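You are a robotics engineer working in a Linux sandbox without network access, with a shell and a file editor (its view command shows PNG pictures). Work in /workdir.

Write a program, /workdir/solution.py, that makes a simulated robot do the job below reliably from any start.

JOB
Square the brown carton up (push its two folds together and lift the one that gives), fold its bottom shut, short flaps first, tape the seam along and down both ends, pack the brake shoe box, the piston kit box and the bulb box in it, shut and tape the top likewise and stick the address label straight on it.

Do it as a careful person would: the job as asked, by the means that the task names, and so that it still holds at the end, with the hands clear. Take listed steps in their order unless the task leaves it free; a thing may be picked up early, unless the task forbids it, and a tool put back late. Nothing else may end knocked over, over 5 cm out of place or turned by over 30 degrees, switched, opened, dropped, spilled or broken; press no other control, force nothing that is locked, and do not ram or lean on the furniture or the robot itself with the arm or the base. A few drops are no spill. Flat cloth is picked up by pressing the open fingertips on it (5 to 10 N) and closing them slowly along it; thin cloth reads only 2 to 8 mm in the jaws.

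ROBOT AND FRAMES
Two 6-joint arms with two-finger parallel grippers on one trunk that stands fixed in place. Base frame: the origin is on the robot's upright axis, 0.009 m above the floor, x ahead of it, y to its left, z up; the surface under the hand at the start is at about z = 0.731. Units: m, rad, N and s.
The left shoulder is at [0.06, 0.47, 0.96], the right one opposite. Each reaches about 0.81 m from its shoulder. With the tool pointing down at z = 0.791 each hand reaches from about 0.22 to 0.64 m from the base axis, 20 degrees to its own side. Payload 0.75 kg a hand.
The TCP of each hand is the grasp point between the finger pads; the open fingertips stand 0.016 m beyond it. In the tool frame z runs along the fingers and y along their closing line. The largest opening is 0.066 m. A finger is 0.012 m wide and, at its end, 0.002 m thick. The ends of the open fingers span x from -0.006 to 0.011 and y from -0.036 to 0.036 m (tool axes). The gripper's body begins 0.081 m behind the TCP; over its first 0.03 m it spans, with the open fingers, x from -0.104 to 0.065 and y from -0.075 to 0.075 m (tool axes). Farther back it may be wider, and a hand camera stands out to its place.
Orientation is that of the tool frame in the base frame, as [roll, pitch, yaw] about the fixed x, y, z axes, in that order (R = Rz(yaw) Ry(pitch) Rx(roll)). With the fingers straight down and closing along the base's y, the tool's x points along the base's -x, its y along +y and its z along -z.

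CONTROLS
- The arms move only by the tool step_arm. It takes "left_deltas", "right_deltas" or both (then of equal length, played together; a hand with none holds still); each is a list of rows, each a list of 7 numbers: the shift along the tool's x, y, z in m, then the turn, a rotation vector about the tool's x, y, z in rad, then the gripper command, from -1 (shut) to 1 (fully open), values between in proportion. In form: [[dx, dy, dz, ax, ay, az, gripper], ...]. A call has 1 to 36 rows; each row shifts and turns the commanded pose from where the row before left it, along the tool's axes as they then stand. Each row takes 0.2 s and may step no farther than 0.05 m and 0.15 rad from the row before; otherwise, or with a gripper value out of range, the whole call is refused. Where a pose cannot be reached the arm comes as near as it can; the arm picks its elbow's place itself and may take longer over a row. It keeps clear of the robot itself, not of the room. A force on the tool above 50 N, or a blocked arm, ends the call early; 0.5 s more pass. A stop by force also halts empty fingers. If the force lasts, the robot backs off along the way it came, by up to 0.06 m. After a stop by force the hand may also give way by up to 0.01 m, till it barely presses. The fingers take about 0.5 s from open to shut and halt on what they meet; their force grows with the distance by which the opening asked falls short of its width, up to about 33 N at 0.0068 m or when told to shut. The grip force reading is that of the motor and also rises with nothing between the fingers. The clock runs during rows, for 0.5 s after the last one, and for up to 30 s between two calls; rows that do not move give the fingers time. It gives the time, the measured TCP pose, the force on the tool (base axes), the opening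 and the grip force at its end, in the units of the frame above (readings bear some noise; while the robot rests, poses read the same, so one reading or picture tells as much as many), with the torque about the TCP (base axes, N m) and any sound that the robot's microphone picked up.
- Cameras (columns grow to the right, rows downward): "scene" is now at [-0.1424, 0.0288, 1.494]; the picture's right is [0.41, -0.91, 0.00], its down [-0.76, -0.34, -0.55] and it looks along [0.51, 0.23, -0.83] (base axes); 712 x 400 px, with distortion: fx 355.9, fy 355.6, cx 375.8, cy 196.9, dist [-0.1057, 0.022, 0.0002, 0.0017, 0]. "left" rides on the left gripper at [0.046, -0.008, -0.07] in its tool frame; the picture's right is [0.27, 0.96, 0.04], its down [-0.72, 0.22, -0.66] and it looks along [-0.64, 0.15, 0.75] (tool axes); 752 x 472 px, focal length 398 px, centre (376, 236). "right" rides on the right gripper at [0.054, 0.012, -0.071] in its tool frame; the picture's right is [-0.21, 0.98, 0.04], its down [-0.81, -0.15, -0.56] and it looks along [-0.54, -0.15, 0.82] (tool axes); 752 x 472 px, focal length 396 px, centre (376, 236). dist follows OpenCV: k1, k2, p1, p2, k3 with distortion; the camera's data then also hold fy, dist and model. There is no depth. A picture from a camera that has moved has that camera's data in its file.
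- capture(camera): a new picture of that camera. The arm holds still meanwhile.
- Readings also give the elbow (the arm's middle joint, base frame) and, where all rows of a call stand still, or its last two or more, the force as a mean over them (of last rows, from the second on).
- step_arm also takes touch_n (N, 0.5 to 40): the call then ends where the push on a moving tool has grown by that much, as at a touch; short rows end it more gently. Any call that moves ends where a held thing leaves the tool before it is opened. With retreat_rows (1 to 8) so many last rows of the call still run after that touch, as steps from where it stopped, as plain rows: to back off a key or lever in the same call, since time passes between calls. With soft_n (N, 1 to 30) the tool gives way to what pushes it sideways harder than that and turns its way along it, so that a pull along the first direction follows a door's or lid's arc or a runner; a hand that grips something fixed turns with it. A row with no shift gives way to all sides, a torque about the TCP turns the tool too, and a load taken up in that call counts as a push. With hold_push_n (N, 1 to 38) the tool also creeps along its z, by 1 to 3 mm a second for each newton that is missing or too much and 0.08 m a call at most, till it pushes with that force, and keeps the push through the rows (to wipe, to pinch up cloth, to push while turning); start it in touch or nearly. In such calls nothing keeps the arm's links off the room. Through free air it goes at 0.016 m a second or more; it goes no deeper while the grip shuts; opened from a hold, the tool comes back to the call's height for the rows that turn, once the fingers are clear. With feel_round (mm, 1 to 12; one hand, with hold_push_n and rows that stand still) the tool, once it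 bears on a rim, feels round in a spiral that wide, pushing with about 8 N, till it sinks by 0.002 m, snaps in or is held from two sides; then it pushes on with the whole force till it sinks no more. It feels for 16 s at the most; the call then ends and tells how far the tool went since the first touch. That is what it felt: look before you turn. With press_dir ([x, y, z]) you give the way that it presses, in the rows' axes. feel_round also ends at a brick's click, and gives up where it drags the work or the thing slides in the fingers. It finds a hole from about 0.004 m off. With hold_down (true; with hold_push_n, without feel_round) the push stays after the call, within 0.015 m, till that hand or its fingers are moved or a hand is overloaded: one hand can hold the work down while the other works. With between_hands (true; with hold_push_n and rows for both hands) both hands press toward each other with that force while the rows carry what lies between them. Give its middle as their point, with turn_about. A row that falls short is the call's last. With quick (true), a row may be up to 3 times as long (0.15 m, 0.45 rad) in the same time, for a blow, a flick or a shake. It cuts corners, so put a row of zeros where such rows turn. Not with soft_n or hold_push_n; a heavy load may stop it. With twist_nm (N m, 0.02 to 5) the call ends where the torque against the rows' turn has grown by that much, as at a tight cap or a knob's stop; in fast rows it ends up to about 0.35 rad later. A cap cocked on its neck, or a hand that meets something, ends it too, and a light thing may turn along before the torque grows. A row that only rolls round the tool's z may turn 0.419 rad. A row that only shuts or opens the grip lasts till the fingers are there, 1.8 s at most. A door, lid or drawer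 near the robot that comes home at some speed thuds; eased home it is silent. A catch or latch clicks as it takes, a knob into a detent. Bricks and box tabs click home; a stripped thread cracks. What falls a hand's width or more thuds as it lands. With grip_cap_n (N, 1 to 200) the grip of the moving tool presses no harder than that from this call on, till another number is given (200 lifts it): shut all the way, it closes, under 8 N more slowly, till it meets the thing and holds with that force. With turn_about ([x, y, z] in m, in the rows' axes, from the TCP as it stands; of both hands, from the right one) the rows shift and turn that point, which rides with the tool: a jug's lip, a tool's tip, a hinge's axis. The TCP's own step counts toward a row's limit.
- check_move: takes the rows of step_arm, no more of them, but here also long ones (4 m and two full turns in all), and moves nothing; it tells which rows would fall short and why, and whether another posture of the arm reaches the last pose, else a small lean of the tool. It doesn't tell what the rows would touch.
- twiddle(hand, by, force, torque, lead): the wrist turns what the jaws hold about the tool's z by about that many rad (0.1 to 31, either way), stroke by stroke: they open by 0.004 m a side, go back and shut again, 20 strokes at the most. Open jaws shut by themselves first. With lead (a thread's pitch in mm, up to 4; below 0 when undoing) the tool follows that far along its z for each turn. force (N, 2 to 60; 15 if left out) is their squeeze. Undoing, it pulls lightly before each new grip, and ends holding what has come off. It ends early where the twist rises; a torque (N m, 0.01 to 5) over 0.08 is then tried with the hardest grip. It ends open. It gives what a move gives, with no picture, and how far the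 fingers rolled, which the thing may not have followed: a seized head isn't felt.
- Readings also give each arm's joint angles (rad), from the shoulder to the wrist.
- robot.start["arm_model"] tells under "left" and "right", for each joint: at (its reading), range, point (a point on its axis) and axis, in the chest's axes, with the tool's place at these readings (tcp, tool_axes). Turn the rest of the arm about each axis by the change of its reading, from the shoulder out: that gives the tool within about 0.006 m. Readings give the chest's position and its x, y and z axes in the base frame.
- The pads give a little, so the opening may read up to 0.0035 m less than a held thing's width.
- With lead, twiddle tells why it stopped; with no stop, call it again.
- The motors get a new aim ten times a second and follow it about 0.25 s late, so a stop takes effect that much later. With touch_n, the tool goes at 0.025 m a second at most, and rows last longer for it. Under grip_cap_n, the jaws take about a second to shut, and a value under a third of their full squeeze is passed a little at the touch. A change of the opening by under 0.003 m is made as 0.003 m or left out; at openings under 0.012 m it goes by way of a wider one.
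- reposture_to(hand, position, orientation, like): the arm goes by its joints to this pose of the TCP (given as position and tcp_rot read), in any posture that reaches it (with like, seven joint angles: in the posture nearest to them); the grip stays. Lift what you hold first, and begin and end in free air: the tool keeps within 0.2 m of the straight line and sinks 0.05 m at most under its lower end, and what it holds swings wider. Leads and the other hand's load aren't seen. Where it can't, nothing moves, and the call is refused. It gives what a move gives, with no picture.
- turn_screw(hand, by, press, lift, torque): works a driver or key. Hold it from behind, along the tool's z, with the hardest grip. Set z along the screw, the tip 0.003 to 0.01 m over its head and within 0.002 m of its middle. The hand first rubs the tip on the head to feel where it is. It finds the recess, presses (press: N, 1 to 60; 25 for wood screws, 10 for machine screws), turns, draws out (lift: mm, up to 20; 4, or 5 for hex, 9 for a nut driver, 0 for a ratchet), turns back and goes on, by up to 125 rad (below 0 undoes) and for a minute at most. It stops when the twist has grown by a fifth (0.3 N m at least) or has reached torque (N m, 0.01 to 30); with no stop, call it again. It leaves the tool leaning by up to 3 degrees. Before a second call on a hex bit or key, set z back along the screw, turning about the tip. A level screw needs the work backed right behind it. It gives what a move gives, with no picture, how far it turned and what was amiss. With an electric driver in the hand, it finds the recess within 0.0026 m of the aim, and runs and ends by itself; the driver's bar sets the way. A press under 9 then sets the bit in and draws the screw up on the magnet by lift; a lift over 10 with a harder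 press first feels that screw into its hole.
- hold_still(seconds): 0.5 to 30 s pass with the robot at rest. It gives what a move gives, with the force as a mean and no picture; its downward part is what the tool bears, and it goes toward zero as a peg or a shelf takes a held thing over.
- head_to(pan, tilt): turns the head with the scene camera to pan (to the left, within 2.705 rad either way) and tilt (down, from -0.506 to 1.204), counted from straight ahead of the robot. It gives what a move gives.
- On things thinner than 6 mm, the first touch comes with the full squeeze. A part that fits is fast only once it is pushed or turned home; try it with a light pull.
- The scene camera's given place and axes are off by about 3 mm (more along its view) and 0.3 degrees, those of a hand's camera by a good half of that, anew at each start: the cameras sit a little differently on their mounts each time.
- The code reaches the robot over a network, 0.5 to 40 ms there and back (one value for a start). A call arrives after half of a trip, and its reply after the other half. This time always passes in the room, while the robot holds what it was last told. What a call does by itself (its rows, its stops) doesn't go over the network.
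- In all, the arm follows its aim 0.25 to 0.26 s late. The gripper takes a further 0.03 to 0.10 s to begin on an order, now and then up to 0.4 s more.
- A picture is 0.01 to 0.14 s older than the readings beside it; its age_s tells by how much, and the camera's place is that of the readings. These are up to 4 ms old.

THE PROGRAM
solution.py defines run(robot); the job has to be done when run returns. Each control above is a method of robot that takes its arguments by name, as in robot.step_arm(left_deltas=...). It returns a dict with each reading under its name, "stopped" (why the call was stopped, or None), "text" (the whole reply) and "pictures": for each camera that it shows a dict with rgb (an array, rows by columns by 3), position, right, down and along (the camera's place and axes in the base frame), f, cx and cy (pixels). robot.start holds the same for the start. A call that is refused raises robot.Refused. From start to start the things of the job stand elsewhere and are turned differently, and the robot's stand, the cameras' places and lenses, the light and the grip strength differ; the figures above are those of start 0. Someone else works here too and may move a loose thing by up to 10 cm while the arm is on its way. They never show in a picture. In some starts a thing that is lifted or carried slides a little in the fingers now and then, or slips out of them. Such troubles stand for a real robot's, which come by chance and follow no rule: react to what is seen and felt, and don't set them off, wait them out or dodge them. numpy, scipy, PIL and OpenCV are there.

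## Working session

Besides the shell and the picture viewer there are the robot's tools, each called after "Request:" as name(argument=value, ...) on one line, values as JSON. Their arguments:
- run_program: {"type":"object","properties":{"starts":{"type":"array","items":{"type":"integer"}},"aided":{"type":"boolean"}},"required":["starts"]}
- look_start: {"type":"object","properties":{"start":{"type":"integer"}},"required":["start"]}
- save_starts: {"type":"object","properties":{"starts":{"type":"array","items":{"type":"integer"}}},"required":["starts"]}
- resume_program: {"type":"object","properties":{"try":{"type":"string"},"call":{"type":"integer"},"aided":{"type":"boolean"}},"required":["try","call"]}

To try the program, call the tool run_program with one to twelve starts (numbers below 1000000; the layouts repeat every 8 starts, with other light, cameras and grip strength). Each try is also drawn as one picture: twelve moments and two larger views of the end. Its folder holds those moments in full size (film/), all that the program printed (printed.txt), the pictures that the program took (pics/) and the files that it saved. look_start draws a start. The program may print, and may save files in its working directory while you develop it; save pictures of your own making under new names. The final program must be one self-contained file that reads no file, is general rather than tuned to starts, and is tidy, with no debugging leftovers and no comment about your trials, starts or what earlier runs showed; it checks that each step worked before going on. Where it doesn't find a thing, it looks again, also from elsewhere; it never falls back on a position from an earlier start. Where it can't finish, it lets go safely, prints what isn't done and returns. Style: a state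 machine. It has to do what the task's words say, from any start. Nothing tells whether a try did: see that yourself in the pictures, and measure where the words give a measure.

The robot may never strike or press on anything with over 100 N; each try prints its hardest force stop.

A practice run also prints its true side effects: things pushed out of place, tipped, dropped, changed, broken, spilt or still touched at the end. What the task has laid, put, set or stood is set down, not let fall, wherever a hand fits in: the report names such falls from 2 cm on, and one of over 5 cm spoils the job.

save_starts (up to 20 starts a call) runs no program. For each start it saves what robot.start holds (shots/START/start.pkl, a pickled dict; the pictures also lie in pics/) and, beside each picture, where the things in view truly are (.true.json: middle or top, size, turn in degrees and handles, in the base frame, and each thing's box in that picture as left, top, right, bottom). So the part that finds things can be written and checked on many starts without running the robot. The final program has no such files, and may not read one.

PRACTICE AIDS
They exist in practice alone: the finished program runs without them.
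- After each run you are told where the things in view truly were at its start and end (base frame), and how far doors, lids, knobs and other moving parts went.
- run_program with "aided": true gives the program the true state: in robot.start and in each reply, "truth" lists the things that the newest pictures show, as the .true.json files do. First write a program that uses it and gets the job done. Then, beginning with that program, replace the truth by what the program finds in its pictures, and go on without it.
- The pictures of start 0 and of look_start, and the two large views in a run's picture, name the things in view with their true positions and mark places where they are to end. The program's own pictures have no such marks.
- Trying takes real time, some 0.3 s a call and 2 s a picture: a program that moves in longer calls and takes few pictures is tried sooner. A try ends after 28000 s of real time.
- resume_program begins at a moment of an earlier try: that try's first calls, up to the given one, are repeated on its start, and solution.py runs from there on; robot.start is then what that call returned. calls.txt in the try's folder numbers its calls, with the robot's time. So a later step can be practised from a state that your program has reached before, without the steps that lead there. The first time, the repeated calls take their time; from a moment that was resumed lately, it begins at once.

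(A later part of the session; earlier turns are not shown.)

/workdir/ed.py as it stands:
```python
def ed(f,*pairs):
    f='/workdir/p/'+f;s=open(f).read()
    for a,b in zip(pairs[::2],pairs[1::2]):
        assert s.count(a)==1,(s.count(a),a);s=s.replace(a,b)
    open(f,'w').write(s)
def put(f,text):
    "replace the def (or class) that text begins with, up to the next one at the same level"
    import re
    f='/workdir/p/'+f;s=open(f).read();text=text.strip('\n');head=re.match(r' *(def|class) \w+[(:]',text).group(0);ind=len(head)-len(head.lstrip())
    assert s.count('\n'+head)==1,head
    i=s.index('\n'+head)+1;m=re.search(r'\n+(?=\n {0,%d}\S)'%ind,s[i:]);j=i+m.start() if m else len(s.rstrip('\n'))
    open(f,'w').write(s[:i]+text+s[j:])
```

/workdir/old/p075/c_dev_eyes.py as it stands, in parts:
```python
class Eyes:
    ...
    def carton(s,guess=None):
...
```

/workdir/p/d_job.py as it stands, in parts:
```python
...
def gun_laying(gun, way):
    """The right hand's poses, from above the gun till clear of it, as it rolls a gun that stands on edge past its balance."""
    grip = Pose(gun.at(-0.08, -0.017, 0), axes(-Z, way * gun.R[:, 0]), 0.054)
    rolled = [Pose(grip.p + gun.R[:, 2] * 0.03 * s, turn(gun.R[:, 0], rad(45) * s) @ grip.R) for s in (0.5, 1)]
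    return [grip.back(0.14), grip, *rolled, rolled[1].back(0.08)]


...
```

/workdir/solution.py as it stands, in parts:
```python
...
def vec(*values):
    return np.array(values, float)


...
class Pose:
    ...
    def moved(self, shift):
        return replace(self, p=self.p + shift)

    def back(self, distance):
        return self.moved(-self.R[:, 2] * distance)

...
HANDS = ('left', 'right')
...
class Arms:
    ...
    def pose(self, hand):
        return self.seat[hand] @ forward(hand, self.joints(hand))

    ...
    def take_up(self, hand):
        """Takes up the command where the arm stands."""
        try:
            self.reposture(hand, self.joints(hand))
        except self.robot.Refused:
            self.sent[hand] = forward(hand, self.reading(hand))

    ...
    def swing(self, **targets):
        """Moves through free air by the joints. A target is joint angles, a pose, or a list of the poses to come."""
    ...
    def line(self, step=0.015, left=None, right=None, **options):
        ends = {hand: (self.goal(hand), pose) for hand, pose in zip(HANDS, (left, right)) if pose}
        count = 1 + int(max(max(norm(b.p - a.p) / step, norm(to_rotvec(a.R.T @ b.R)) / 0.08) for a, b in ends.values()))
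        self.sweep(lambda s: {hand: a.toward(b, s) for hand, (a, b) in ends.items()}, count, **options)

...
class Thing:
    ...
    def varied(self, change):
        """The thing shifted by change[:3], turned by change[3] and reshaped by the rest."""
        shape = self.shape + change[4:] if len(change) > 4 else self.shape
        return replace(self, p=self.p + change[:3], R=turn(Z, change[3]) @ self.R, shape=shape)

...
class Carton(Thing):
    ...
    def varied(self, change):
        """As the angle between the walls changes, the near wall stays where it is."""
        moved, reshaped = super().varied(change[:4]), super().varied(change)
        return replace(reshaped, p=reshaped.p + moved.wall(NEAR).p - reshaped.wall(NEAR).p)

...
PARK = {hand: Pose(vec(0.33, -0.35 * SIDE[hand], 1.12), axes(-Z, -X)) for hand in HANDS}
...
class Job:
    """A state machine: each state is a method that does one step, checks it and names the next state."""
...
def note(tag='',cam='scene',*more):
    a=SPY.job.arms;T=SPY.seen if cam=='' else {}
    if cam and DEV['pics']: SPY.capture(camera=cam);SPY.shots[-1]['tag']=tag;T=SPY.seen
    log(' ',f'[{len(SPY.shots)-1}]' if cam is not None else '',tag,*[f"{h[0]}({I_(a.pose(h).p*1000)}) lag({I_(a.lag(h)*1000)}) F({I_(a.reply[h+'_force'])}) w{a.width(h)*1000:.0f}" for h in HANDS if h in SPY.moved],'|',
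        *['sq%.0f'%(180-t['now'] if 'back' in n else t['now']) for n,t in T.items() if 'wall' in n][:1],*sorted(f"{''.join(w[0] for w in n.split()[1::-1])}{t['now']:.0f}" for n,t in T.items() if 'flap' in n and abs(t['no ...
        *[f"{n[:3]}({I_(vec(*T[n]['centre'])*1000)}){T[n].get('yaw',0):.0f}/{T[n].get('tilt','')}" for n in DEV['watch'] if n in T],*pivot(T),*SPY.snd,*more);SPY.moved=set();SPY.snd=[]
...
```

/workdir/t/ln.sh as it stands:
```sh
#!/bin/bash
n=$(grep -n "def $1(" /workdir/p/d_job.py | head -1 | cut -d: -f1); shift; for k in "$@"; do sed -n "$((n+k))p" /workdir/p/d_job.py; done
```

Request:
resume_program(try="154_start126", call=45, aided=true)

```text
start 126: the program ran to its end; ended at 213 s after 97 calls; force stops 1, the hardest at 50 N; side effects: none; picture: runs/159_start126/film.png
truly, at the start (base frame, m): brown carton middle [0.451, -0.105, 0.737], turned -105.0 degrees; brake shoe box middle [0.476, 0.147, 0.758], turned 62.0 degrees; brown carton inside top [0.408, -0.094, 0.814], turned -105.0 degrees; piston kit box middle [0.391, 0.169, 0.759], turned 65.0 degrees; bulb box middle [0.555, 0.093, 0.756], turned -115.0 degrees; address label middle [0.657, 0.089, 0.81], turned -105.0 degrees; brown carton front bottom flap middle [0.365, -0.082, 0.737], turned to 0.0 degrees (shut 90.0, open 0.0); brown carton back bottom flap middle [0.327, -0.227, 0.746], turned to 0.0 degrees (shut 90.0, open 0.0); brown carton left bottom flap middle [0.378, -0.049, 0.744], turned to 0.0 degrees (shut 90.0, open 0.0); brown carton back wall middle [0.413, -0.25, 0.746], turned to 178.0 degrees (shut 90.0, open 0.0); brown carton left wall middle [0.46, -0.071, 0.744], turned to 2.0 degrees (shut 90.0, open 0.0); brown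 carton left top flap middle [0.542, -0.092, 0.744], turned to 0.0 degrees (shut 90.0, open 0.0); brown carton front top flap middle [0.537, -0.127, 0.737], turned to 0.0 degrees (shut 90.0, open 0.0); brown carton back top flap middle [0.499, -0.272, 0.746], turned to 0.0 degrees (shut 90.0, open 0.0)
truly, at the end (base frame, m): brown carton middle [0.446, -0.074, 0.737], turned -100.0 degrees; brake shoe box middle [0.476, 0.147, 0.758], turned 62.0 degrees; brown carton inside top [0.402, -0.066, 0.814], turned -100.0 degrees; piston kit box middle [0.391, 0.169, 0.759], turned 65.0 degrees; bulb box middle [0.555, 0.093, 0.756], turned -115.0 degrees; address label middle [0.657, 0.089, 0.81], turned -105.0 degrees; red tape gun middle [0.498, -0.473, 0.822], turned 3.0 degrees; brown carton back bottom flap middle [0.333, -0.206, 0.746], turned to 0.0 degrees (shut 90.0, open 0.0); brown carton right wall middle [0.414, -0.256, 0.74], turned to 2.0 degrees (shut 90.0, open 0.0); brown carton back wall middle [0.42, -0.222, 0.746], turned to 178.0 degrees (shut 90.0, open 0.0); brown carton back top flap middle [0.508, -0.237, 0.746], turned to 0.0 degrees (shut 90.0, open 0.0)
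truly, parts that move: brown carton front bottom flap turns from 90 (shut) to 0 (open) degrees: 0 at the start, 0 to 0 on the way, 0 at the end; brown carton back bottom flap turns from 90 (shut) to 0 (open) degrees: 0 at the start, 0 to 0 on the way, 0 at the end; brown carton left bottom flap turns from 90 (shut) to 0 (open) degrees: 0 at the start, 0 to 0 on the way, 0 at the end; brown carton back wall turns from 90 (shut) to 0 (open) degrees: 178 at the start, 178 to 178 on the way, 178 at the end; brown carton left wall turns from 90 (shut) to 0 (open) degrees: 2 at the start, 2 to 2 on the way, 2 at the end; brown carton left top flap turns from 90 (shut) to 0 (open) degrees: 0 at the start, 0 to 0 on the way, 0 at the end; brown carton front top flap turns from 90 (shut) to 0 (open) degrees: 0 at the start, 0 to 0 on the way, 0 at the end; brown carton back top flap turns from 90 (shut) to 0 (open) degrees: 0 at the start, 0 to 0 on the way, 0 at the end
go: stopped in row 4 (right hand): the force on the tool passed its limit at 50 N (the readings are from after the stop); the commanded pose is now the measured one
go: the tape gun is not to be seen as it should stand
go: the tape gun is not to be seen as it should stand
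go: the tape gun is not to be seen as it should stand
go: the tape gun is not to be seen as it should stand
```

```bash
cd /workdir && cat runs/159_start126/log.txt | sed 's/sq[0-9]* //; s/b[bflr][0-9][0-9]* //g' | grep -v inhand | cut -c1-200
```

```text
== 0 go call 45 t=76
  [0] look tape (420,-478,764,-29) by(0,0,0) 0 0.79 | red(411,-478,764)-29/0
  [1] up r(388,-472,798) lag(-2,-6,-7) F(-7,4,17) w22 | red(456,-492,797)-24/73
  [2] open r(389,-472,798) lag(-3,-6,-19) F(-23,-2,40) w66 | red(445,-462,785)-17/90
  STOP 58 stopped in row 4 (right hand): the force on the tool passed its limit at 50 N (the readings are from after the stop); the commanded pose is now the measured one
  [3] TROUBLE stopped in row 4 (right hand): the force on the tool passed its limit at 50 N (the readings are from after the stop); the commanded pose is now the measured one r(390,-470,801) lag(0,0,0
== 1 recover call 61 t=101
== 2 go call 74 t=123
  [4] look tape (566,-523,764,102) by(146,-46,130) 0 0.45 l(330,350,1121) lag(0,0,-1) F(7,-3,5) w66 r(330,-351,1120) lag(0,1,0) F(8,2,6) w66 | red(498,-473,822)3/90
  [5] look tape (420,-478,764,-29) by(0,0,0) 0 0.00 | red(498,-473,822)3/90
  [6] look tape (563,-519,764,105) by(143,-41,134) 0 0.51 | red(498,-473,822)3/90
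  [7] TROUBLE the tape gun is not to be seen as it should stand | red(498,-473,822)3/90
== 3 recover call 82 t=134
== 4 go call 94 t=149
  [8] look tape (566,-524,764,102) by(146,-46,130) 0 0.42 l(330,351,1120) lag(0,-1,0) F(7,-2,6) w66 r(329,-352,1119) lag(1,2,1) F(8,3,6) w66 | red(498,-473,822)3/90
  [9] look tape (420,-478,764,-29) by(0,0,0) 0 0.00 | red(498,-473,822)3/90
  [10] look tape (563,-518,764,106) by(143,-41,134) 0 0.48 | red(498,-473,822)3/90
  [11] TROUBLE the tape gun is not to be seen as it should stand | red(498,-473,822)3/90
== 5 recover call 102 t=160
== 6 go call 114 t=176
  [12] look tape (566,-524,764,101) by(146,-46,130) 0 0.49 l(328,350,1120) lag(2,0,0) F(7,-2,6) w66 r(330,-352,1120) lag(0,2,0) F(7,3,4) w66 | red(498,-473,822)3/90
  [13] look tape (420,-478,764,-29) by(0,0,0) 0 0.00 | red(498,-473,822)3/90
  [14] look tape (563,-519,764,106) by(143,-41,135) 0 0.49 | red(498,-473,822)3/90
  [15] TROUBLE the tape gun is not to be seen as it should stand | red(498,-473,822)3/90
== 7 recover call 122 t=186
== 8 go call 134 t=202
  [16] look tape (566,-523,764,102) by(146,-46,130) 0 0.46 l(330,352,1120) lag(0,-2,0) F(7,-2,6) w66 r(329,-351,1119) lag(1,1,1) F(9,2,6) w66 | red(498,-473,822)3/90
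  [17] look tape (420,-478,764,-29) by(0,0,0) 0 0.00 | red(498,-473,822)3/90
  [18] look tape (563,-519,764,106) by(143,-41,135) 0 0.49 | red(498,-473,822)3/90
  [19] TROUBLE the tape gun is not to be seen as it should stand | red(498,-473,822)3/90
== 9 recover call 142 t=213
```

```bash
cd /workdir && cat > t/probe_edge2.py <<'E'
def _go(self):
    a=self.arms;self.gun_place=self.gun
    for h in HANDS: a.take_up(h)
    p=a.pose('right').moved(Z*0.006);a.line(0.004,right=p);a.line(0.006,right=p.back(0.11));note('back');a.line(right=p.back(0.11).moved(Z*0.2));a.swing(**PARK)
    return 'check_gun'
Job.go=_go
E
./mk2 -r 154_start126 -i 1 -state go -t 3 -stop check_place -w 'red tape gun' && cat t/probe_edge2.py >> solution.py
```

```text
resume 154_start126 call 45 square
built 2018 lines
```

Request:
resume_program(try="159_start126", call=56, aided=true)

```text
start 126: the program ran to its end; ended at 215 s after 75 calls; force stops 0; side effects: none; picture: runs/160_start126/film.png
truly, at the start (base frame, m): brown carton middle [0.451, -0.105, 0.737], turned -105.0 degrees; brake shoe box middle [0.476, 0.147, 0.758], turned 62.0 degrees; brown carton inside top [0.408, -0.094, 0.814], turned -105.0 degrees; piston kit box middle [0.391, 0.169, 0.759], turned 65.0 degrees; bulb box middle [0.555, 0.093, 0.756], turned -115.0 degrees; address label middle [0.657, 0.089, 0.81], turned -105.0 degrees; brown carton front bottom flap middle [0.365, -0.082, 0.737], turned to 0.0 degrees (shut 90.0, open 0.0); brown carton back bottom flap middle [0.327, -0.227, 0.746], turned to 0.0 degrees (shut 90.0, open 0.0); brown carton left bottom flap middle [0.378, -0.049, 0.744], turned to 0.0 degrees (shut 90.0, open 0.0); brown carton back wall middle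 [0.413, -0.25, 0.746], turned to 178.0 degrees (shut 90.0, open 0.0); brown carton left wall middle [0.46, -0.071, 0.744], turned to 2.0 degrees (shut 90.0, open 0.0); brown carton left top flap middle [0.542, -0.092, 0.744], turned to 0.0 degrees (shut 90.0, open 0.0); brown carton front top flap middle [0.537, -0.127, 0.737], turned to 0.0 degrees (shut 90.0, open 0.0); brown carton back top flap middle [0.499, -0.272, 0.746], turned to 0.0 degrees (shut 90.0, open 0.0)
truly, at the end (base frame, m): brake shoe box middle [0.476, 0.147, 0.758], turned 62.0 degrees; brown carton inside top [0.414, -0.073, 0.815], turned -104.0 degrees; piston kit box middle [0.391, 0.169, 0.759], turned 65.0 degrees; bulb box middle [0.555, 0.093, 0.756], turned -115.0 degrees; address label middle [0.657, 0.089, 0.81], turned -105.0 degrees; red tape gun middle [0.455, -0.43, 0.764], turned -82.0 degrees; brown carton back bottom flap middle [0.335, -0.208, 0.746], turned to 0.4 degrees (shut 90.0, open 0.0); brown carton back wall middle [0.421, -0.229, 0.746], turned to 178.0 degrees (shut 90.0, open 0.0); brown carton back top flap middle [0.507, -0.251, 0.746], turned to -0.0 degrees (shut 90.0, open 0.0)
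truly, parts that move: brown carton front bottom flap turns from 90 (shut) to 0 (open) degrees: 0 at the start, 0 to 0 on the way, 0 at the end; brown carton back bottom flap turns from 90 (shut) to 0 (open) degrees: 0 at the start, 0 to 0.4 on the way, 0.4 at the end; brown carton left bottom flap turns from 90 (shut) to 0 (open) degrees: 0 at the start, 0 to 0 on the way, 0 at the end; brown carton back wall turns from 90 (shut) to 0 (open) degrees: 178 at the start, 178 to 178 on the way, 178 at the end; brown carton left wall turns from 90 (shut) to 0 (open) degrees: 2 at the start, 2 to 2 on the way, 2 at the end; brown carton left top flap turns from 90 (shut) to 0 (open) degrees: 0 at the start, 0 to 0 on the way, 0 at the end; brown carton front top flap turns from 90 (shut) to 0 (open) degrees: 0 at the start, 0 to 0 on the way, 0 at the end; brown carton back top flap turns from 90 (shut) to 0 (open) degrees: 0 at the start, 0 to 0 on the way, -0 at the end
check_gun: the tape gun is not to be seen as it should stand
fetch_gun: the tape gun is not to be seen as it should stand
check_gun: the tape gun is not to be seen as it should stand
fetch_gun: the tape gun is not to be seen as it should stand
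```

```bash
cd /workdir && cat runs/160_start126/log.txt | sed 's/sq[0-9]* //; s/b[bflr][0-9][0-9]* //g' | grep -v inhand | cut -c1-200
```

```text
== 0 go call 45 t=98
  [0] back r(441,-376,819) lag(-4,1,6) F(-10,-7,4) w66 | red(472,-409,792)-54/90
== 1 check_gun call 52 t=114
  [1] look tape (467,-428,764,-120) by(47,50,-91) 0 0.43 l(328,350,1120) lag(2,0,0) F(7,-3,5) w66 r(329,-350,1119) lag(1,0,1) F(6,3,5) w66 | red(455,-430,764)-82/180 thud
  [2] look tape (420,-478,764,-29) by(0,0,0) 0 0.00 | red(455,-430,764)-82/180
  [3] look tape (463,-431,764,-120) by(42,47,-91) 0 0.46 | red(455,-430,764)-82/180
  [4] TROUBLE the tape gun is not to be seen as it should stand | red(455,-430,764)-82/180
== 2 recover call 60 t=126
== 3 fetch_gun call 72 t=141
  [5] look tape (468,-428,764,-120) by(47,49,-91) 0 0.46 l(330,350,1121) lag(0,0,-1) F(8,-3,6) w66 r(329,-349,1120) lag(1,-1,0) F(5,2,2) w66 | red(455,-430,764)-82/180
  [6] look tape (420,-478,764,-29) by(0,0,0) 0 0.00 | red(455,-430,764)-82/180
  [7] look tape (463,-431,764,-120) by(43,47,-91) 0 0.46 | red(455,-430,764)-82/180
  [8] TROUBLE the tape gun is not to be seen as it should stand | red(455,-430,764)-82/180
== 4 recover call 80 t=157
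== 5 check_gun call 92 t=173
  [9] look tape (468,-428,764,-120) by(48,50,-91) 0 0.46 l(330,350,1120) lag(0,0,0) F(7,-3,5) w66 r(330,-350,1119) lag(0,0,1) F(9,3,5) w66 | red(455,-430,764)-82/180
  [10] look tape (420,-478,764,-29) by(0,0,0) 0 0.00 | red(455,-430,764)-82/180
  [11] look tape (463,-431,764,-120) by(42,47,-91) 0 0.45 | red(455,-430,764)-82/180
  [12] TROUBLE the tape gun is not to be seen as it should stand | red(455,-430,764)-82/180
== 6 recover call 100 t=184
== 7 fetch_gun call 112 t=200
  [13] look tape (467,-428,764,-119) by(47,50,-91) 0 0.43 l(329,350,1120) lag(1,0,0) F(8,-2,6) w66 r(329,-349,1121) lag(1,-1,-1) F(8,3,5) w66 | red(455,-430,764)-82/180
  [14] look tape (420,-478,764,-29) by(0,0,0) 0 0.00 | red(455,-430,764)-82/180
  [15] look tape (462,-431,764,-119) by(42,47,-90) 0 0.42 | red(455,-430,764)-82/180
  [16] TROUBLE the tape gun is not to be seen as it should stand | red(455,-430,764)-82/180
== 8 recover call 120 t=215
```

```bash
cd /workdir && sed -i "s/moved(Z\*0.006)/moved(Z*0.001+level(rad(-20))*0.028)/; s/a.line(0.006,/a.line(0.003,/" t/probe_edge2.py && ./mk2 -r 154_start126 -i 1 -state go -t 2 -stop check_place -w 'red tape gun' && cat t/probe_edge2.py >> solution.py
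```

```text
resume 154_start126 call 45 square
built 2018 lines
```

Request:
resume_program(try="159_start126", call=56, aided=true)

```text
start 126: the program ran to its end; ended at 189 s after 56 calls; force stops 0; side effects: none; picture: runs/161_start126/film.png
truly, at the start (base frame, m): brown carton middle [0.451, -0.105, 0.737], turned -105.0 degrees; brake shoe box middle [0.476, 0.147, 0.758], turned 62.0 degrees; brown carton inside top [0.408, -0.094, 0.814], turned -105.0 degrees; piston kit box middle [0.391, 0.169, 0.759], turned 65.0 degrees; bulb box middle [0.555, 0.093, 0.756], turned -115.0 degrees; address label middle [0.657, 0.089, 0.81], turned -105.0 degrees; brown carton front bottom flap middle [0.365, -0.082, 0.737], turned to 0.0 degrees (shut 90.0, open 0.0); brown carton back bottom flap middle [0.327, -0.227, 0.746], turned to 0.0 degrees (shut 90.0, open 0.0); brown carton left bottom flap middle [0.378, -0.049, 0.744], turned to 0.0 degrees (shut 90.0, open 0.0); brown carton back wall middle [0.413, -0.25, 0.746], turned to 178.0 degrees (shut 90.0, open 0.0); brown carton left wall middle [0.46, -0.071, 0.744], turned to 2.0 degrees (shut 90.0, open 0.0); brown carton left top flap middle [0.542, -0.092, 0.744], turned to 0.0 degrees (shut 90.0, open 0.0); brown carton front top flap middle [0.537, -0.127, 0.737], turned to 0.0 degrees (shut 90.0, open 0.0); brown carton back top flap middle [0.499, -0.272, 0.746], turned to 0.0 degrees (shut 90.0, open 0.0)
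truly, at the end (base frame, m): brake shoe box middle [0.476, 0.147, 0.758], turned 62.0 degrees; brown carton inside top [0.398, -0.044, 0.817], turned -98.0 degrees; piston kit box middle [0.391, 0.169, 0.759], turned 65.0 degrees; bulb box middle [0.555, 0.093, 0.756], turned -115.0 degrees; address label middle [0.657, 0.089, 0.81], turned -105.0 degrees; red tape gun middle [0.398, -0.301, 0.788], turned -79.0 degrees; brown carton back bottom flap middle [0.334, -0.185, 0.745], turned to 0.3 degrees (shut 90.0, open 0.0); brown carton back wall middle [0.422, -0.197, 0.745], turned to 178.0 degrees (shut 90.0, open 0.0); brown carton back top flap middle [0.51, -0.208, 0.745], turned to 0.2 degrees (shut 90.0, open 0.0)
truly, parts that move: brown carton front bottom flap turns from 90 (shut) to 0 (open) degrees: 0 at the start, 0 to 0 on the way, -0 at the end; brown carton back bottom flap turns from 90 (shut) to 0 (open) degrees: 0 at the start, 0 to 0.3 on the way, 0.3 at the end; brown carton left bottom flap turns from 90 (shut) to 0 (open) degrees: 0 at the start, 0 to 0 on the way, 0 at the end; brown carton back wall turns from 90 (shut) to 0 (open) degrees: 178 at the start, 178 to 178 on the way, 178 at the end; brown carton left wall turns from 90 (shut) to 0 (open) degrees: 2 at the start, 2 to 2 on the way, 2 at the end; brown carton left top flap turns from 90 (shut) to 0 (open) degrees: 0 at the start, 0 to 0 on the way, 0 at the end; brown carton front top flap turns from 90 (shut) to 0 (open) degrees: 0 at the start, 0 to 0 on the way, 0 at the end; brown carton back top flap turns from 90 (shut) to 0 (open) degrees: 0 at the start, 0 to 0.2 on the way, 0.2 at the end
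check_gun: the tape gun is not to be seen as it should stand
fetch_gun: the tape gun is not to be seen as it should stand
check_gun: the tape gun is not to be seen as it should stand
```

```bash
cd /workdir && cat runs/161_start126/log.txt | sed 's/sq[0-9]* //; s/b[bflr][0-9][0-9]* //g; s/l(3[23][0-9],3[45][^r]*//' | grep -v inhand | cut -c1-200
```

```text
== 0 go call 45 t=98
  [0] back r(474,-385,812) lag(-10,1,8) F(-12,-7,5) w66 | red(480,-420,787)-57/90
== 1 check_gun call 53 t=120
  [1] look tape (503,-410,764,-65) by(83,68,-37) 0 0.24 r(331,-350,1119) lag(-1,0,1) F(7,4,6) w66 | red(398,-301,788)-79/90 thud
  [2] look tape (420,-478,764,-29) by(0,0,0) 0 0.00 | red(398,-301,788)-79/90
  [3] look tape (308,-723,764,-58) by(-113,-245,-29) 0 0.31 | red(398,-301,788)-79/90
  [4] TROUBLE the tape gun is not to be seen as it should stand | red(398,-301,788)-79/90
== 2 recover call 61 t=131
== 3 fetch_gun call 73 t=147
  [5] look tape (502,-409,764,-67) by(82,68,-38) 0 0.22 r(331,-348,1121) lag(-1,-2,-1) F(6,3,4) w66 | red(398,-301,788)-79/90
  [6] look tape (420,-478,764,-29) by(0,0,0) 0 0.00 | red(398,-301,788)-79/90
  [7] look tape (311,-720,764,-62) by(-109,-242,-33) 0 0.20 | red(398,-301,788)-79/90
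  [8] TROUBLE the tape gun is not to be seen as it should stand | red(398,-301,788)-79/90
== 4 recover call 81 t=162
== 5 check_gun call 93 t=178
  [9] look tape (502,-409,764,-66) by(82,68,-37) 0 0.24 r(330,-348,1120) lag(0,-2,0) F(8,3,5) w66 | red(398,-301,788)-79/90
  [10] look tape (420,-478,764,-29) by(0,0,0) 0 0.00 | red(398,-301,788)-79/90
  [11] look tape (302,-730,764,-50) by(-118,-253,-21) 0 0.24 | red(398,-301,788)-79/90
  [12] TROUBLE the tape gun is not to be seen as it should stand | red(398,-301,788)-79/90
== 6 recover call 101 t=189
```

```bash
cd /workdir && cat > t/probe_edge2.py <<'E'
def _go(self):
    a=self.arms;self.gun_place=self.gun;self.carton=self.carton.varied(vec(0,0.3,0,0))
    for h in HANDS: a.take_up(h)
    return 'fetch_gun'
Job.go=_go
E
./mk2 -r 154_start126 -i 1 -state go -t 2 -stop check_place -w 'red tape gun' && cat t/probe_edge2.py >> solution.py
```

```text
resume 154_start126 call 45 square
built 2018 lines
```

Request:
resume_program(try="161_start126", call=64, aided=true)

```text
start 126: the program ran to its end; ended at 201 s after 48 calls; force stops 0; side effects: none; picture: runs/162_start126/film.png
truly, at the start (base frame, m): brown carton middle [0.451, -0.105, 0.737], turned -105.0 degrees; brake shoe box middle [0.476, 0.147, 0.758], turned 62.0 degrees; brown carton inside top [0.408, -0.094, 0.814], turned -105.0 degrees; piston kit box middle [0.391, 0.169, 0.759], turned 65.0 degrees; bulb box middle [0.555, 0.093, 0.756], turned -115.0 degrees; address label middle [0.657, 0.089, 0.81], turned -105.0 degrees; brown carton front bottom flap middle [0.365, -0.082, 0.737], turned to 0.0 degrees (shut 90.0, open 0.0); brown carton back bottom flap middle [0.327, -0.227, 0.746], turned to 0.0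 degrees (shut 90.0, open 0.0); brown carton left bottom flap middle [0.378, -0.049, 0.744], turned to 0.0 degrees (shut 90.0, open 0.0); brown carton back wall middle [0.413, -0.25, 0.746], turned to 178.0 degrees (shut 90.0, open 0.0); brown carton left wall middle [0.46, -0.071, 0.744], turned to 2.0 degrees (shut 90.0, open 0.0); brown carton left top flap middle [0.542, -0.092, 0.744], turned to 0.0 degrees (shut 90.0, open 0.0); brown carton front top flap middle [0.537, -0.127, 0.737], turned to 0.0 degrees (shut 90.0, open 0.0); brown carton back top flap middle [0.499, -0.272, 0.746], turned to 0.0 degrees (shut 90.0, open 0.0)
truly, at the end (base frame, m): brake shoe box middle [0.476, 0.147, 0.758], turned 62.0 degrees; brown carton inside top [0.414, -0.047, 0.818], turned -103.0 degrees; piston kit box middle [0.391, 0.169, 0.759], turned 65.0 degrees; bulb box middle [0.555, 0.093, 0.756], turned -115.0 degrees; address label middle [0.657, 0.089, 0.81], turned -105.0 degrees; red tape gun middle [0.412, -0.323, 0.771], turned -86.0 degrees; brown carton back bottom flap middle [0.337, -0.18, 0.745], turned to 0.3 degrees (shut 90.0, open 0.0); brown carton back wall middle [0.424, -0.2, 0.745], turned to 178.0 degrees (shut 90.0, open 0.0); brown carton back top flap middle [0.511, -0.22, 0.745], turned to 0.2 degrees (shut 90.0, open 0.0)
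truly, parts that move: brown carton front bottom flap turns from 90 (shut) to 0 (open) degrees: 0 at the start, 0 to 0.2 on the way, 0.2 at the end; brown carton back bottom flap turns from 90 (shut) to 0 (open) degrees: 0 at the start, 0 to 0.4 on the way, 0.3 at the end; brown carton left bottom flap turns from 90 (shut) to 0 (open) degrees: 0 at the start, 0 to 0.2 on the way, 0.2 at the end; brown carton back wall turns from 90 (shut) to 0 (open) degrees: 178 at the start, 178 to 178 on the way, 178 at the end; brown carton left wall turns from 90 (shut) to 0 (open) degrees: 2 at the start, 2 to 2 on the way, 2 at the end; brown carton left top flap turns from 90 (shut) to 0 (open) degrees: 0 at the start, 0 to 0.4 on the way, 0.4 at the end; brown carton front top flap turns from 90 (shut) to 0 (open) degrees: 0 at the start, 0 to 0 on the way, -0 at the end; brown carton back top flap turns from 90 (shut) to 0 (open) degrees: 0 at the start, 0 to 0.2 on the way, 0.2 at the end
check_gun: the tape gun does not lie in its place
fetch_gun: the tape gun has moved
check_gun: the tape gun does not lie in its place
```

```bash
cd /workdir && cat runs/162_start126/log.txt | sed 's/sq[0-9]* //; s/b[bflr][0-9][0-9]* //g; s/l(3[23][0-9],3[45][^r]*//' | grep -v inhand | cut -c1-200
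```

```text
== 0 go call 45 t=120
== 1 fetch_gun call 47 t=122
  [0] look tape (408,-301,784,-81) by(-12,177,-53) 0 0.86 | red(398,-301,788)-79/90
  [1] gripped r(395,-221,771) lag(1,0,0) F(-1,-1,4) w31 | red(401,-302,788)-82/90
  [2] rolled r(427,-217,778) lag(-1,0,-7) F(-9,-6,19) w31 | red(436,-297,793)-79/54
  [3] opened r(429,-215,779) lag(-4,-2,-9) F(0,-1,12) w53 | red(418,-318,782)-89/18
== 2 check_gun call 60 t=153
  [4] look tape (423,-325,764,-87) by(3,153,-58) 0 0.92 r(331,-350,1121) lag(-1,0,-1) F(1,1,-4) w54 | red(412,-323,771)-86/3
  [5] TROUBLE the tape gun does not lie in its place | red(412,-323,771)-86/3
== 3 recover call 62 t=153
== 4 fetch_gun call 74 t=171
  [6] look tape (423,-325,764,-87) by(3,153,-58) 0 0.92 r(330,-351,1119) lag(0,1,1) F(6,3,4) w54 | red(412,-323,771)-86/3
  [7] look tape (419,-315,764,-86) by(-5,10,1) 0 0.41 r(404,-261,842) lag(-1,-2,1) F(1,0,4) w34 | red(412,-323,771)-86/3 confirm
  [8] TROUBLE the tape gun has moved | red(412,-323,771)-86/3
== 5 recover call 79 t=180
== 6 check_gun call 91 t=200
  [9] look tape (423,-325,764,-87) by(3,153,-58) 0 0.91 r(330,-348,1119) lag(0,-2,1) F(9,3,4) w34 | red(412,-323,771)-86/3
  [10] TROUBLE the tape gun does not lie in its place | red(412,-323,771)-86/3
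== 7 recover call 93 t=200
```

```bash
cd /workdir && cat > /tmp/e.py <<'E'
from ed import *
ed('d_job.py',"grip.p + gun.R[:, 2] * 0.03 * s,","grip.p + (gun.R[:, 2] * 0.03 + Z * 0.004) * s,")
E
python3 - < /tmp/e.py; cat > t/probe_edge2.py <<'E'
def _go(self):
    self.gun_place=self.gun=self.gun.varied(vec(0.04,0.02,0,0.3))
    return 'check_gun'
Job.go=_go
E
./mk2 -r 154_start126 -i 20 -state go -t 2 -stop check_place -w 'red tape gun' && cat t/probe_edge2.py >> solution.py
```

```text
resume 154_start126 call 312 check_tape
built 2018 lines
```

Request:
resume_program(try="154_start126", call=312, aided=true)

```text
start 126: the program ran to its end; ended at 728 s after 36 calls; force stops 0; side effects: none; picture: runs/163_start126/film.png
truly, at the start (base frame, m): brown carton middle [0.451, -0.105, 0.737], turned -105.0 degrees; brake shoe box middle [0.476, 0.147, 0.758], turned 62.0 degrees; brown carton inside top [0.408, -0.094, 0.814], turned -105.0 degrees; piston kit box middle [0.391, 0.169, 0.759], turned 65.0 degrees; bulb box middle [0.555, 0.093, 0.756], turned -115.0 degrees; address label middle [0.657, 0.089, 0.81], turned -105.0 degrees; brown carton front bottom flap middle [0.365, -0.082, 0.737], turned to 0.0 degrees (shut 90.0, open 0.0); brown carton back bottom flap middle [0.327, -0.227, 0.746], turned to 0.0 degrees (shut 90.0, open 0.0); brown carton left bottom flap middle [0.378, -0.049, 0.744], turned to 0.0 degrees (shut 90.0, open 0.0); brown carton back wall middle [0.413, -0.25, 0.746], turned to 178.0 degrees (shut 90.0, open 0.0); brown carton left wall middle [0.46, -0.071, 0.744], turned to 2.0 degrees (shut 90.0, open 0.0); brown carton left top flap middle [0.542, -0.092, 0.744], turned to 0.0 degrees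 (shut 90.0, open 0.0); brown carton front top flap middle [0.537, -0.127, 0.737], turned to 0.0 degrees (shut 90.0, open 0.0); brown carton back top flap middle [0.499, -0.272, 0.746], turned to 0.0 degrees (shut 90.0, open 0.0)
truly, at the end (base frame, m): brown carton middle [0.321, -0.147, 0.862], turned -59.0 degrees; brake shoe box middle [0.476, 0.152, 0.758], turned 62.0 degrees; brown carton inside top [0.387, -0.107, 0.906], turned -59.0 degrees; piston kit box middle [0.391, 0.169, 0.759], turned 65.0 degrees; bulb box middle [0.555, 0.093, 0.756], turned -115.0 degrees; address label middle [0.657, 0.089, 0.81], turned -105.0 degrees; brown carton right bottom flap middle [0.425, -0.17, 0.909], turned to 90.0 degrees (shut 90.0, open 0.0); brown carton front bottom flap middle [0.354, -0.127, 0.912], turned to 90.2 degrees (shut 90.0, open 0.0); brown carton right wall middle [0.445, -0.203, 0.862], turned to 89.5 degrees (shut 90.0, open 0.0); brown carton back bottom flap middle [0.42, -0.087, 0.912], turned to 90.3 degrees (shut 90.0, open 0.0); brown carton left bottom flap middle [0.348, -0.044, 0.909], turned to 90.0 degrees (shut 90.0, open 0.0); brown carton right top flap middle [0.445, -0.203, 0.777], turned to 0.0 degrees (shut 90.0, open 0.0); red tape gun middle [0.446, -0.462, 0.764], turned -13.0 degrees; brown carton front top flap middle [0.321, -0.146, 0.773], turned to 0.7 degrees (shut 90.0, open 0.0); brown carton left wall middle [0.329, -0.012, 0.862], turned to 89.5 degrees (shut 90.0, open 0.0)
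truly, parts that move: brown carton front bottom flap turns from 90 (shut) to 0 (open) degrees: 0 at the start, 0 to 90.2 on the way, 90.2 at the end; brown carton back bottom flap turns from 90 (shut) to 0 (open) degrees: 0 at the start, 0 to 90.3 on the way, 90.3 at the end; brown carton left bottom flap turns from 90 (shut) to 0 (open) degrees: 0 at the start, 0 to 90 on the way, 90 at the end; brown carton back wall turns from 90 (shut) to 0 (open) degrees: 178 at the start, 178 to 178 on the way, 178 at the end; brown carton left wall turns from 90 (shut) to 0 (open) degrees: 2 at the start, 2 to 89.5 on the way, 89.5 at the end; brown carton left top flap turns from 90 (shut) to 0 (open) degrees: 0 at the start, 0 to 0 on the way, 0 at the end; brown carton front top flap turns from 90 (shut) to 0 (open) degrees: 0 at the start, 0 to 0.7 on the way, 0.7 at the end; brown carton back top flap turns from 90 (shut) to 0 (open) degrees: 0 at the start, 0 to 0 on the way, 0 at the end
check_gun: the tape gun does not lie in its place
```

```bash
cd /workdir && cat runs/163_start126/log.txt | sed 's/sq[0-9]* //; s/b[bflr][0-9][0-9]* //g; s/l(3[23][0-9],3[45][^r]*//' | grep -v inhand | cut -c1-200; ./mk2 -q -t 12; cp -r p old/p163
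```

```text
== 0 go call 312 t=661
== 1 check_gun call 312 t=661
  [0] look tape (416,-477,766,-28) by(-41,-22,-17) 0 0.85 | red(407,-478,764)-28/0
  [1] TROUBLE the tape gun does not lie in its place | red(407,-478,764)-28/0
== 2 recover call 314 t=661
== 3 fetch_gun call 326 t=678
  [2] look tape (416,-477,766,-28) by(-41,-22,-17) 0 0.85 r(330,-351,1119) lag(0,1,1) F(8,3,5) w33 | red(407,-478,764)-28/0
  [3] look tape (414,-476,766,-28) by(-1,1,0) 0 1.00 r(353,-463,844) lag(-1,1,0) F(1,0,5) w33 | red(407,-478,764)-28/0 confirm
   around r(350,-462,753) lag(1,0,-5) F(-13,-2,26) w33 | 0.0003
   eased r(349,-462,753) lag(1,0,1) F(4,-1,-6) w33 |
== 4 put_gun call 339 t=706
== 5 check_gun call 347 t=728
  [4] look tape (454,-461,766,-13) by(-2,-6,-2) 0 0.96 r(331,-350,1119) lag(-1,0,1) F(2,1,-4) w34 | red(446,-462,764)-13/0
== 6 check_place call 348 t=728
built 2018 lines
```

Request:
run_program(starts=[76,77,78,79,80,81,82,83,84,85,86,87], aided=true)

```text
start 76: the program ran to its end; ended at 1197 s after 593 calls; force stops 0; side effects: none; picture: runs/164_start76/film.png
truly, at the start (base frame, m): brown carton middle [0.413, -0.099, 0.747], turned -83.0 degrees; brake shoe box middle [0.404, 0.141, 0.767], turned -93.0 degrees; brown carton inside top [0.369, -0.105, 0.824], turned -83.0 degrees; piston kit box middle [0.57, 0.072, 0.769], turned 48.0 degrees; bulb box middle [0.506, 0.171, 0.765], turned 95.0 degrees; address label middle [0.685, 0.166, 0.82], turned -104.0 degrees; brown carton back wall middle [0.432, -0.248, 0.756], turned to 178.0 degrees (shut 90.0, open 0.0); brown carton left wall middle [0.408, -0.064, 0.754], turned to 2.0 degrees (shut 90.0, open 0.0); brown carton front bottom flap middle [0.325, -0.11,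 0.747], turned to 0.0 degrees (shut 90.0, open 0.0); brown carton back bottom flap middle [0.344, -0.259, 0.756], turned to 0.0 degrees (shut 90.0, open 0.0); brown carton left bottom flap middle [0.324, -0.075, 0.754], turned to 0.0 degrees (shut 90.0, open 0.0); brown carton front top flap middle [0.501, -0.088, 0.747], turned to 0.0 degrees (shut 90.0, open 0.0); brown carton left top flap middle [0.493, -0.054, 0.754], turned to 0.0 degrees (shut 90.0, open 0.0); brown carton back top flap middle [0.52, -0.237, 0.756], turned to 0.0 degrees (shut 90.0, open 0.0); red tape gun middle [0.387, -0.441, 0.774], turned -45.0 degrees; carton leaflet middle [0.744, -0.191, 0.878], turned -105.0 degrees
truly, at the end (base frame, m): address label middle [0.423, -0.118, 0.85], turned -147.0 degrees; brown carton back top flap middle [0.391, -0.139, 0.848], turned to 90.2 degrees (shut 90.0, open 0.0); brown carton right top flap middle [0.463, -0.178, 0.844], turned to 90.0 degrees (shut 90.0, open 0.0); brown carton back wall middle [0.359, -0.16, 0.798], turned to 90.5 degrees (shut 90.0, open 0.0); red tape gun middle [0.393, -0.45, 0.774], turned -44.0 degrees; brown carton right wall middle [0.484, -0.21, 0.798], turned to 89.5 degrees (shut 90.0, open 0.0); brown carton front top flap middle [0.455, -0.095, 0.848], turned to 90.3 degrees (shut 90.0, open 0.0); brown carton left top flap middle [0.382, -0.055, 0.844], turned to 90.0 degrees (shut 90.0, open 0.0)
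truly, parts that move: brown carton back wall turns from 90 (shut) to 0 (open) degrees: 178 at the start, 45 to 178 on the way, 90.5 at the end; brown carton left wall turns from 90 (shut) to 0 (open) degrees: 2 at the start, 2 to 135 on the way, 89.5 at the end; brown carton front bottom flap turns from 90 (shut) to 0 (open) degrees: 0 at the start, -0.1 to 90.3 on the way, 90 at the end; brown carton back bottom flap turns from 90 (shut) to 0 (open) degrees: 0 at the start, -1.5 to 90.3 on the way, 90 at the end; brown carton left bottom flap turns from 90 (shut) to 0 (open) degrees: 0 at the start, 0 to 129.1 on the way, 89.8 at the end; brown carton front top flap turns from 90 (shut) to 0 (open) degrees: 0 at the start, -1.4 to 90.3 on the way, 90.3 at the end; brown carton left top flap turns from 90 (shut) to 0 (open) degrees: 0 at the start, 0 to 122 on the way, 90 at the end; brown carton back top flap turns from 90 (shut) to 0 (open) degrees: 0 at the start, -2.9 to 90.3 on the way, 90.2 at the end

start 77: the program ran to its end; ended at 1267 s after 625 calls; force stops 0; side effects: none; picture: runs/164_start77/film.png
truly, at the start (base frame, m): brown carton middle [0.446, -0.056, 0.748], turned -101.0 degrees; brake shoe box middle [0.664, 0.099, 0.766], turned 97.0 degrees; brown carton inside top [0.402, -0.047, 0.825], turned -101.0 degrees; piston kit box middle [0.432, 0.139, 0.768], turned 97.0 degrees; bulb box middle [0.569, 0.195, 0.764], turned -89.0 degrees; address label middle [0.741, 0.217, 0.822], turned -128.0 degrees; brown carton back bottom flap middle [0.329, -0.185, 0.757], turned to 0.0 degrees (shut 90.0, open 0.0); brown carton back wall middle [0.416, -0.203, 0.757], turned to 178.0 degrees (shut 90.0, open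 0.0); brown carton front bottom flap middle [0.359, -0.038, 0.748], turned to 0.0 degrees (shut 90.0, open 0.0); brown carton left bottom flap middle [0.369, -0.005, 0.755], turned to 0.0 degrees (shut 90.0, open 0.0); brown carton left wall middle [0.453, -0.022, 0.755], turned to 2.0 degrees (shut 90.0, open 0.0); brown carton back top flap middle [0.503, -0.22, 0.757], turned to 0.0 degrees (shut 90.0, open 0.0); brown carton front top flap middle [0.533, -0.074, 0.748], turned to 0.0 degrees (shut 90.0, open 0.0); brown carton left top flap middle [0.536, -0.038, 0.755], turned to 0.0 degrees (shut 90.0, open 0.0); red tape gun middle [0.481, -0.432, 0.776], turned 28.0 degrees
truly, at the end (base frame, m): address label middle [0.418, -0.102, 0.851], turned -146.0 degrees; brown carton right top flap middle [0.459, -0.163, 0.846], turned to 90.0 degrees (shut 90.0, open 0.0); brown carton back top flap middle [0.387, -0.123, 0.849], turned to 90.2 degrees (shut 90.0, open 0.0); brown carton back wall middle [0.355, -0.144, 0.799], turned to 90.6 degrees (shut 90.0, open 0.0); brown carton right wall middle [0.481, -0.194, 0.799], turned to 89.4 degrees (shut 90.0, open 0.0); red tape gun middle [0.484, -0.435, 0.776], turned 27.0 degrees; brown carton front top flap middle [0.451, -0.079, 0.849], turned to 90.3 degrees (shut 90.0, open 0.0); brown carton left top flap middle [0.379, -0.04, 0.846], turned to 90.0 degrees (shut 90.0, open 0.0)
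truly, parts that move: brown carton back bottom flap turns from 90 (shut) to 0 (open) degrees: 0 at the start, 0 to 90.3 on the way, 90 at the end; brown carton back wall turns from 90 (shut) to 0 (open) degrees: 178 at the start, 45 to 178 on the way, 90.6 at the end; brown carton front bottom flap turns from 90 (shut) to 0 (open) degrees: 0 at the start, 0 to 90.3 on the way, 90 at the end; brown carton left bottom flap turns from 90 (shut) to 0 (open) degrees: 0 at the start, -0.1 to 130.3 on the way, 89.8 at the end; brown carton left wall turns from 90 (shut) to 0 (open) degrees: 2 at the start, 2 to 135 on the way, 89.4 at the end; brown carton back top flap turns from 90 (shut) to 0 (open) degrees: 0 at the start, -2 to 90.3 on the way, 90.2 at the end; brown carton front top flap turns from 90 (shut) to 0 (open) degrees: 0 at the start, -0.6 to 90.3 on the way, 90.3 at the end; brown carton left top flap turns from 90 (shut) to 0 (open) degrees: 0 at the start, 0 to 121.5 on the way, 90 at the end
pick_box: stopped in row 10 (left hand): the held thing left the tool; the commanded pose is now the measured one

start 78: the program ran to its end; ended at 1224 s after 593 calls; force stops 0; side effects: none; picture: runs/164_start78/film.png
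truly, at the start (base frame, m): brown carton middle [0.451, -0.105, 0.737], turned -105.0 degrees; brake shoe box middle [0.476, 0.147, 0.758], turned 62.0 degrees; brown carton inside top [0.408, -0.094, 0.814], turned -105.0 degrees; piston kit box middle [0.391, 0.169, 0.759], turned 65.0 degrees; bulb box middle [0.555, 0.093, 0.756], turned -115.0 degrees; address label middle [0.657, 0.089, 0.81], turned -105.0 degrees; brown carton back bottom flap middle [0.327, -0.227, 0.746], turned to 0.0 degrees (shut 90.0, open 0.0); brown carton back wall middle [0.413, -0.25, 0.746], turned to 178.0 degrees (shut 90.0, open 0.0); brown carton front bottom flap middle [0.365, -0.082, 0.737], turned to 0.0 degrees (shut 90.0, open 0.0); brown carton left bottom flap middle [0.378, -0.049, 0.744], turned to 0.0 degrees (shut 90.0, open 0.0); brown carton left wall middle [0.46, -0.071, 0.744], turned to 2.0 degrees (shut 90.0, open 0.0); brown carton back top flap middle [0.499, -0.272, 0.746], turned to 0.0 degrees (shut 90.0, open 0.0); brown carton front top flap middle [0.537, -0.127, 0.737], turned to 0.0 degrees (shut 90.0, open 0.0); brown carton left top flap middle [0.542, -0.092, 0.744], turned to 0.0 degrees (shut 90.0, open 0.0); carton leaflet middle [0.716, -0.252, 0.868], turned -105.0 degrees; red tape gun middle [0.411, -0.478, 0.764], turned -29.0 degrees
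truly, at the end (base frame, m): address label middle [0.416, -0.11, 0.84], turned -149.0 degrees; brown carton right top flap middle [0.455, -0.175, 0.834], turned to 90.0 degrees (shut 90.0, open 0.0); brown carton back top flap middle [0.384, -0.131, 0.838], turned to 90.3 degrees (shut 90.0, open 0.0); brown carton back wall middle [0.351, -0.151, 0.788], turned to 90.0 degrees (shut 90.0, open 0.0); brown carton right wall middle [0.474, -0.208, 0.788], turned to 90.0 degrees (shut 90.0, open 0.0); red tape gun middle [0.409, -0.479, 0.764], turned -30.0 degrees; brown carton front top flap middle [0.45, -0.092, 0.838], turned to 90.3 degrees (shut 90.0, open 0.0); brown carton left top flap middle [0.38, -0.048, 0.834], turned to 90.0 degrees (shut 90.0, open 0.0)
truly, parts that move: brown carton back bottom flap turns from 90 (shut) to 0 (open) degrees: 0 at the start, 0 to 90.3 on the way, 90 at the end; brown carton back wall turns from 90 (shut) to 0 (open) degrees: 178 at the start, 45 to 178 on the way, 90 at the end; brown carton front bottom flap turns from 90 (shut) to 0 (open) degrees: 0 at the start, 0 to 90.3 on the way, 90 at the end; brown carton left bottom flap turns from 90 (shut) to 0 (open) degrees: 0 at the start, 0 to 129.8 on the way, 89.8 at the end; brown carton left wall turns from 90 (shut) to 0 (open) degrees: 2 at the start, 2 to 135 on the way, 90 at the end; brown carton back top flap turns from 90 (shut) to 0 (open) degrees: 0 at the start, -1.6 to 90.3 on the way, 90.3 at the end; brown carton front top flap turns from 90 (shut) to 0 (open) degrees: 0 at the start, -0.8 to 90.3 on the way, 90.3 at the end; brown carton left top flap turns from 90 (shut) to 0 (open) degrees: 0 at the start, 0 to 122.2 on the way, 90 at the end

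start 79: the program ran to its end; ended at 1278 s after 645 calls; force stops 0; side effects: none; picture: runs/164_start79/film.png
truly, at the start (base frame, m): brown carton middle [0.45, -0.102, 0.735], turned -104.0 degrees; brake shoe box middle [0.383, 0.111, 0.753], turned -89.0 degrees; brown carton inside top [0.406, -0.091, 0.812], turned -104.0 degrees; piston kit box middle [0.535, 0.115, 0.755], turned 61.0 degrees; bulb box middle [0.459, 0.134, 0.751], turned 67.0 degrees; address label middle [0.654, 0.095, 0.808], turned -104.0 degrees; brown carton back bottom flap middle [0.327, -0.225, 0.744], turned to 0.0 degrees (shut 90.0, open 0.0); brown carton back wall middle [0.413, -0.247, 0.744], turned to 178.0 degrees (shut 90.0, open 0.0); brown carton front bottom flap middle [0.363, -0.08, 0.735], turned to 0.0 degrees (shut 90.0, open 0.0); brown carton left bottom flap middle [0.376, -0.047, 0.742], turned to 0.0 degrees (shut 90.0, open 0.0); brown carton left wall middle [0.458, -0.067, 0.742], turned to 2.0 degrees (shut 90.0, open 0.0); brown carton back top flap middle [0.499, -0.269, 0.744], turned to 0.0 degrees (shut 90.0, open 0.0); brown carton front top flap middle [0.536, -0.123, 0.735], turned to 0.0 degrees (shut 90.0, open 0.0); brown carton left top flap middle [0.54, -0.088, 0.742], turned to 0.0 degrees (shut 90.0, open 0.0); carton leaflet middle [0.716, -0.246, 0.866], turned -104.0 degrees; label feeder middle [0.679, 0.088, 0.771], turned -104.0 degrees
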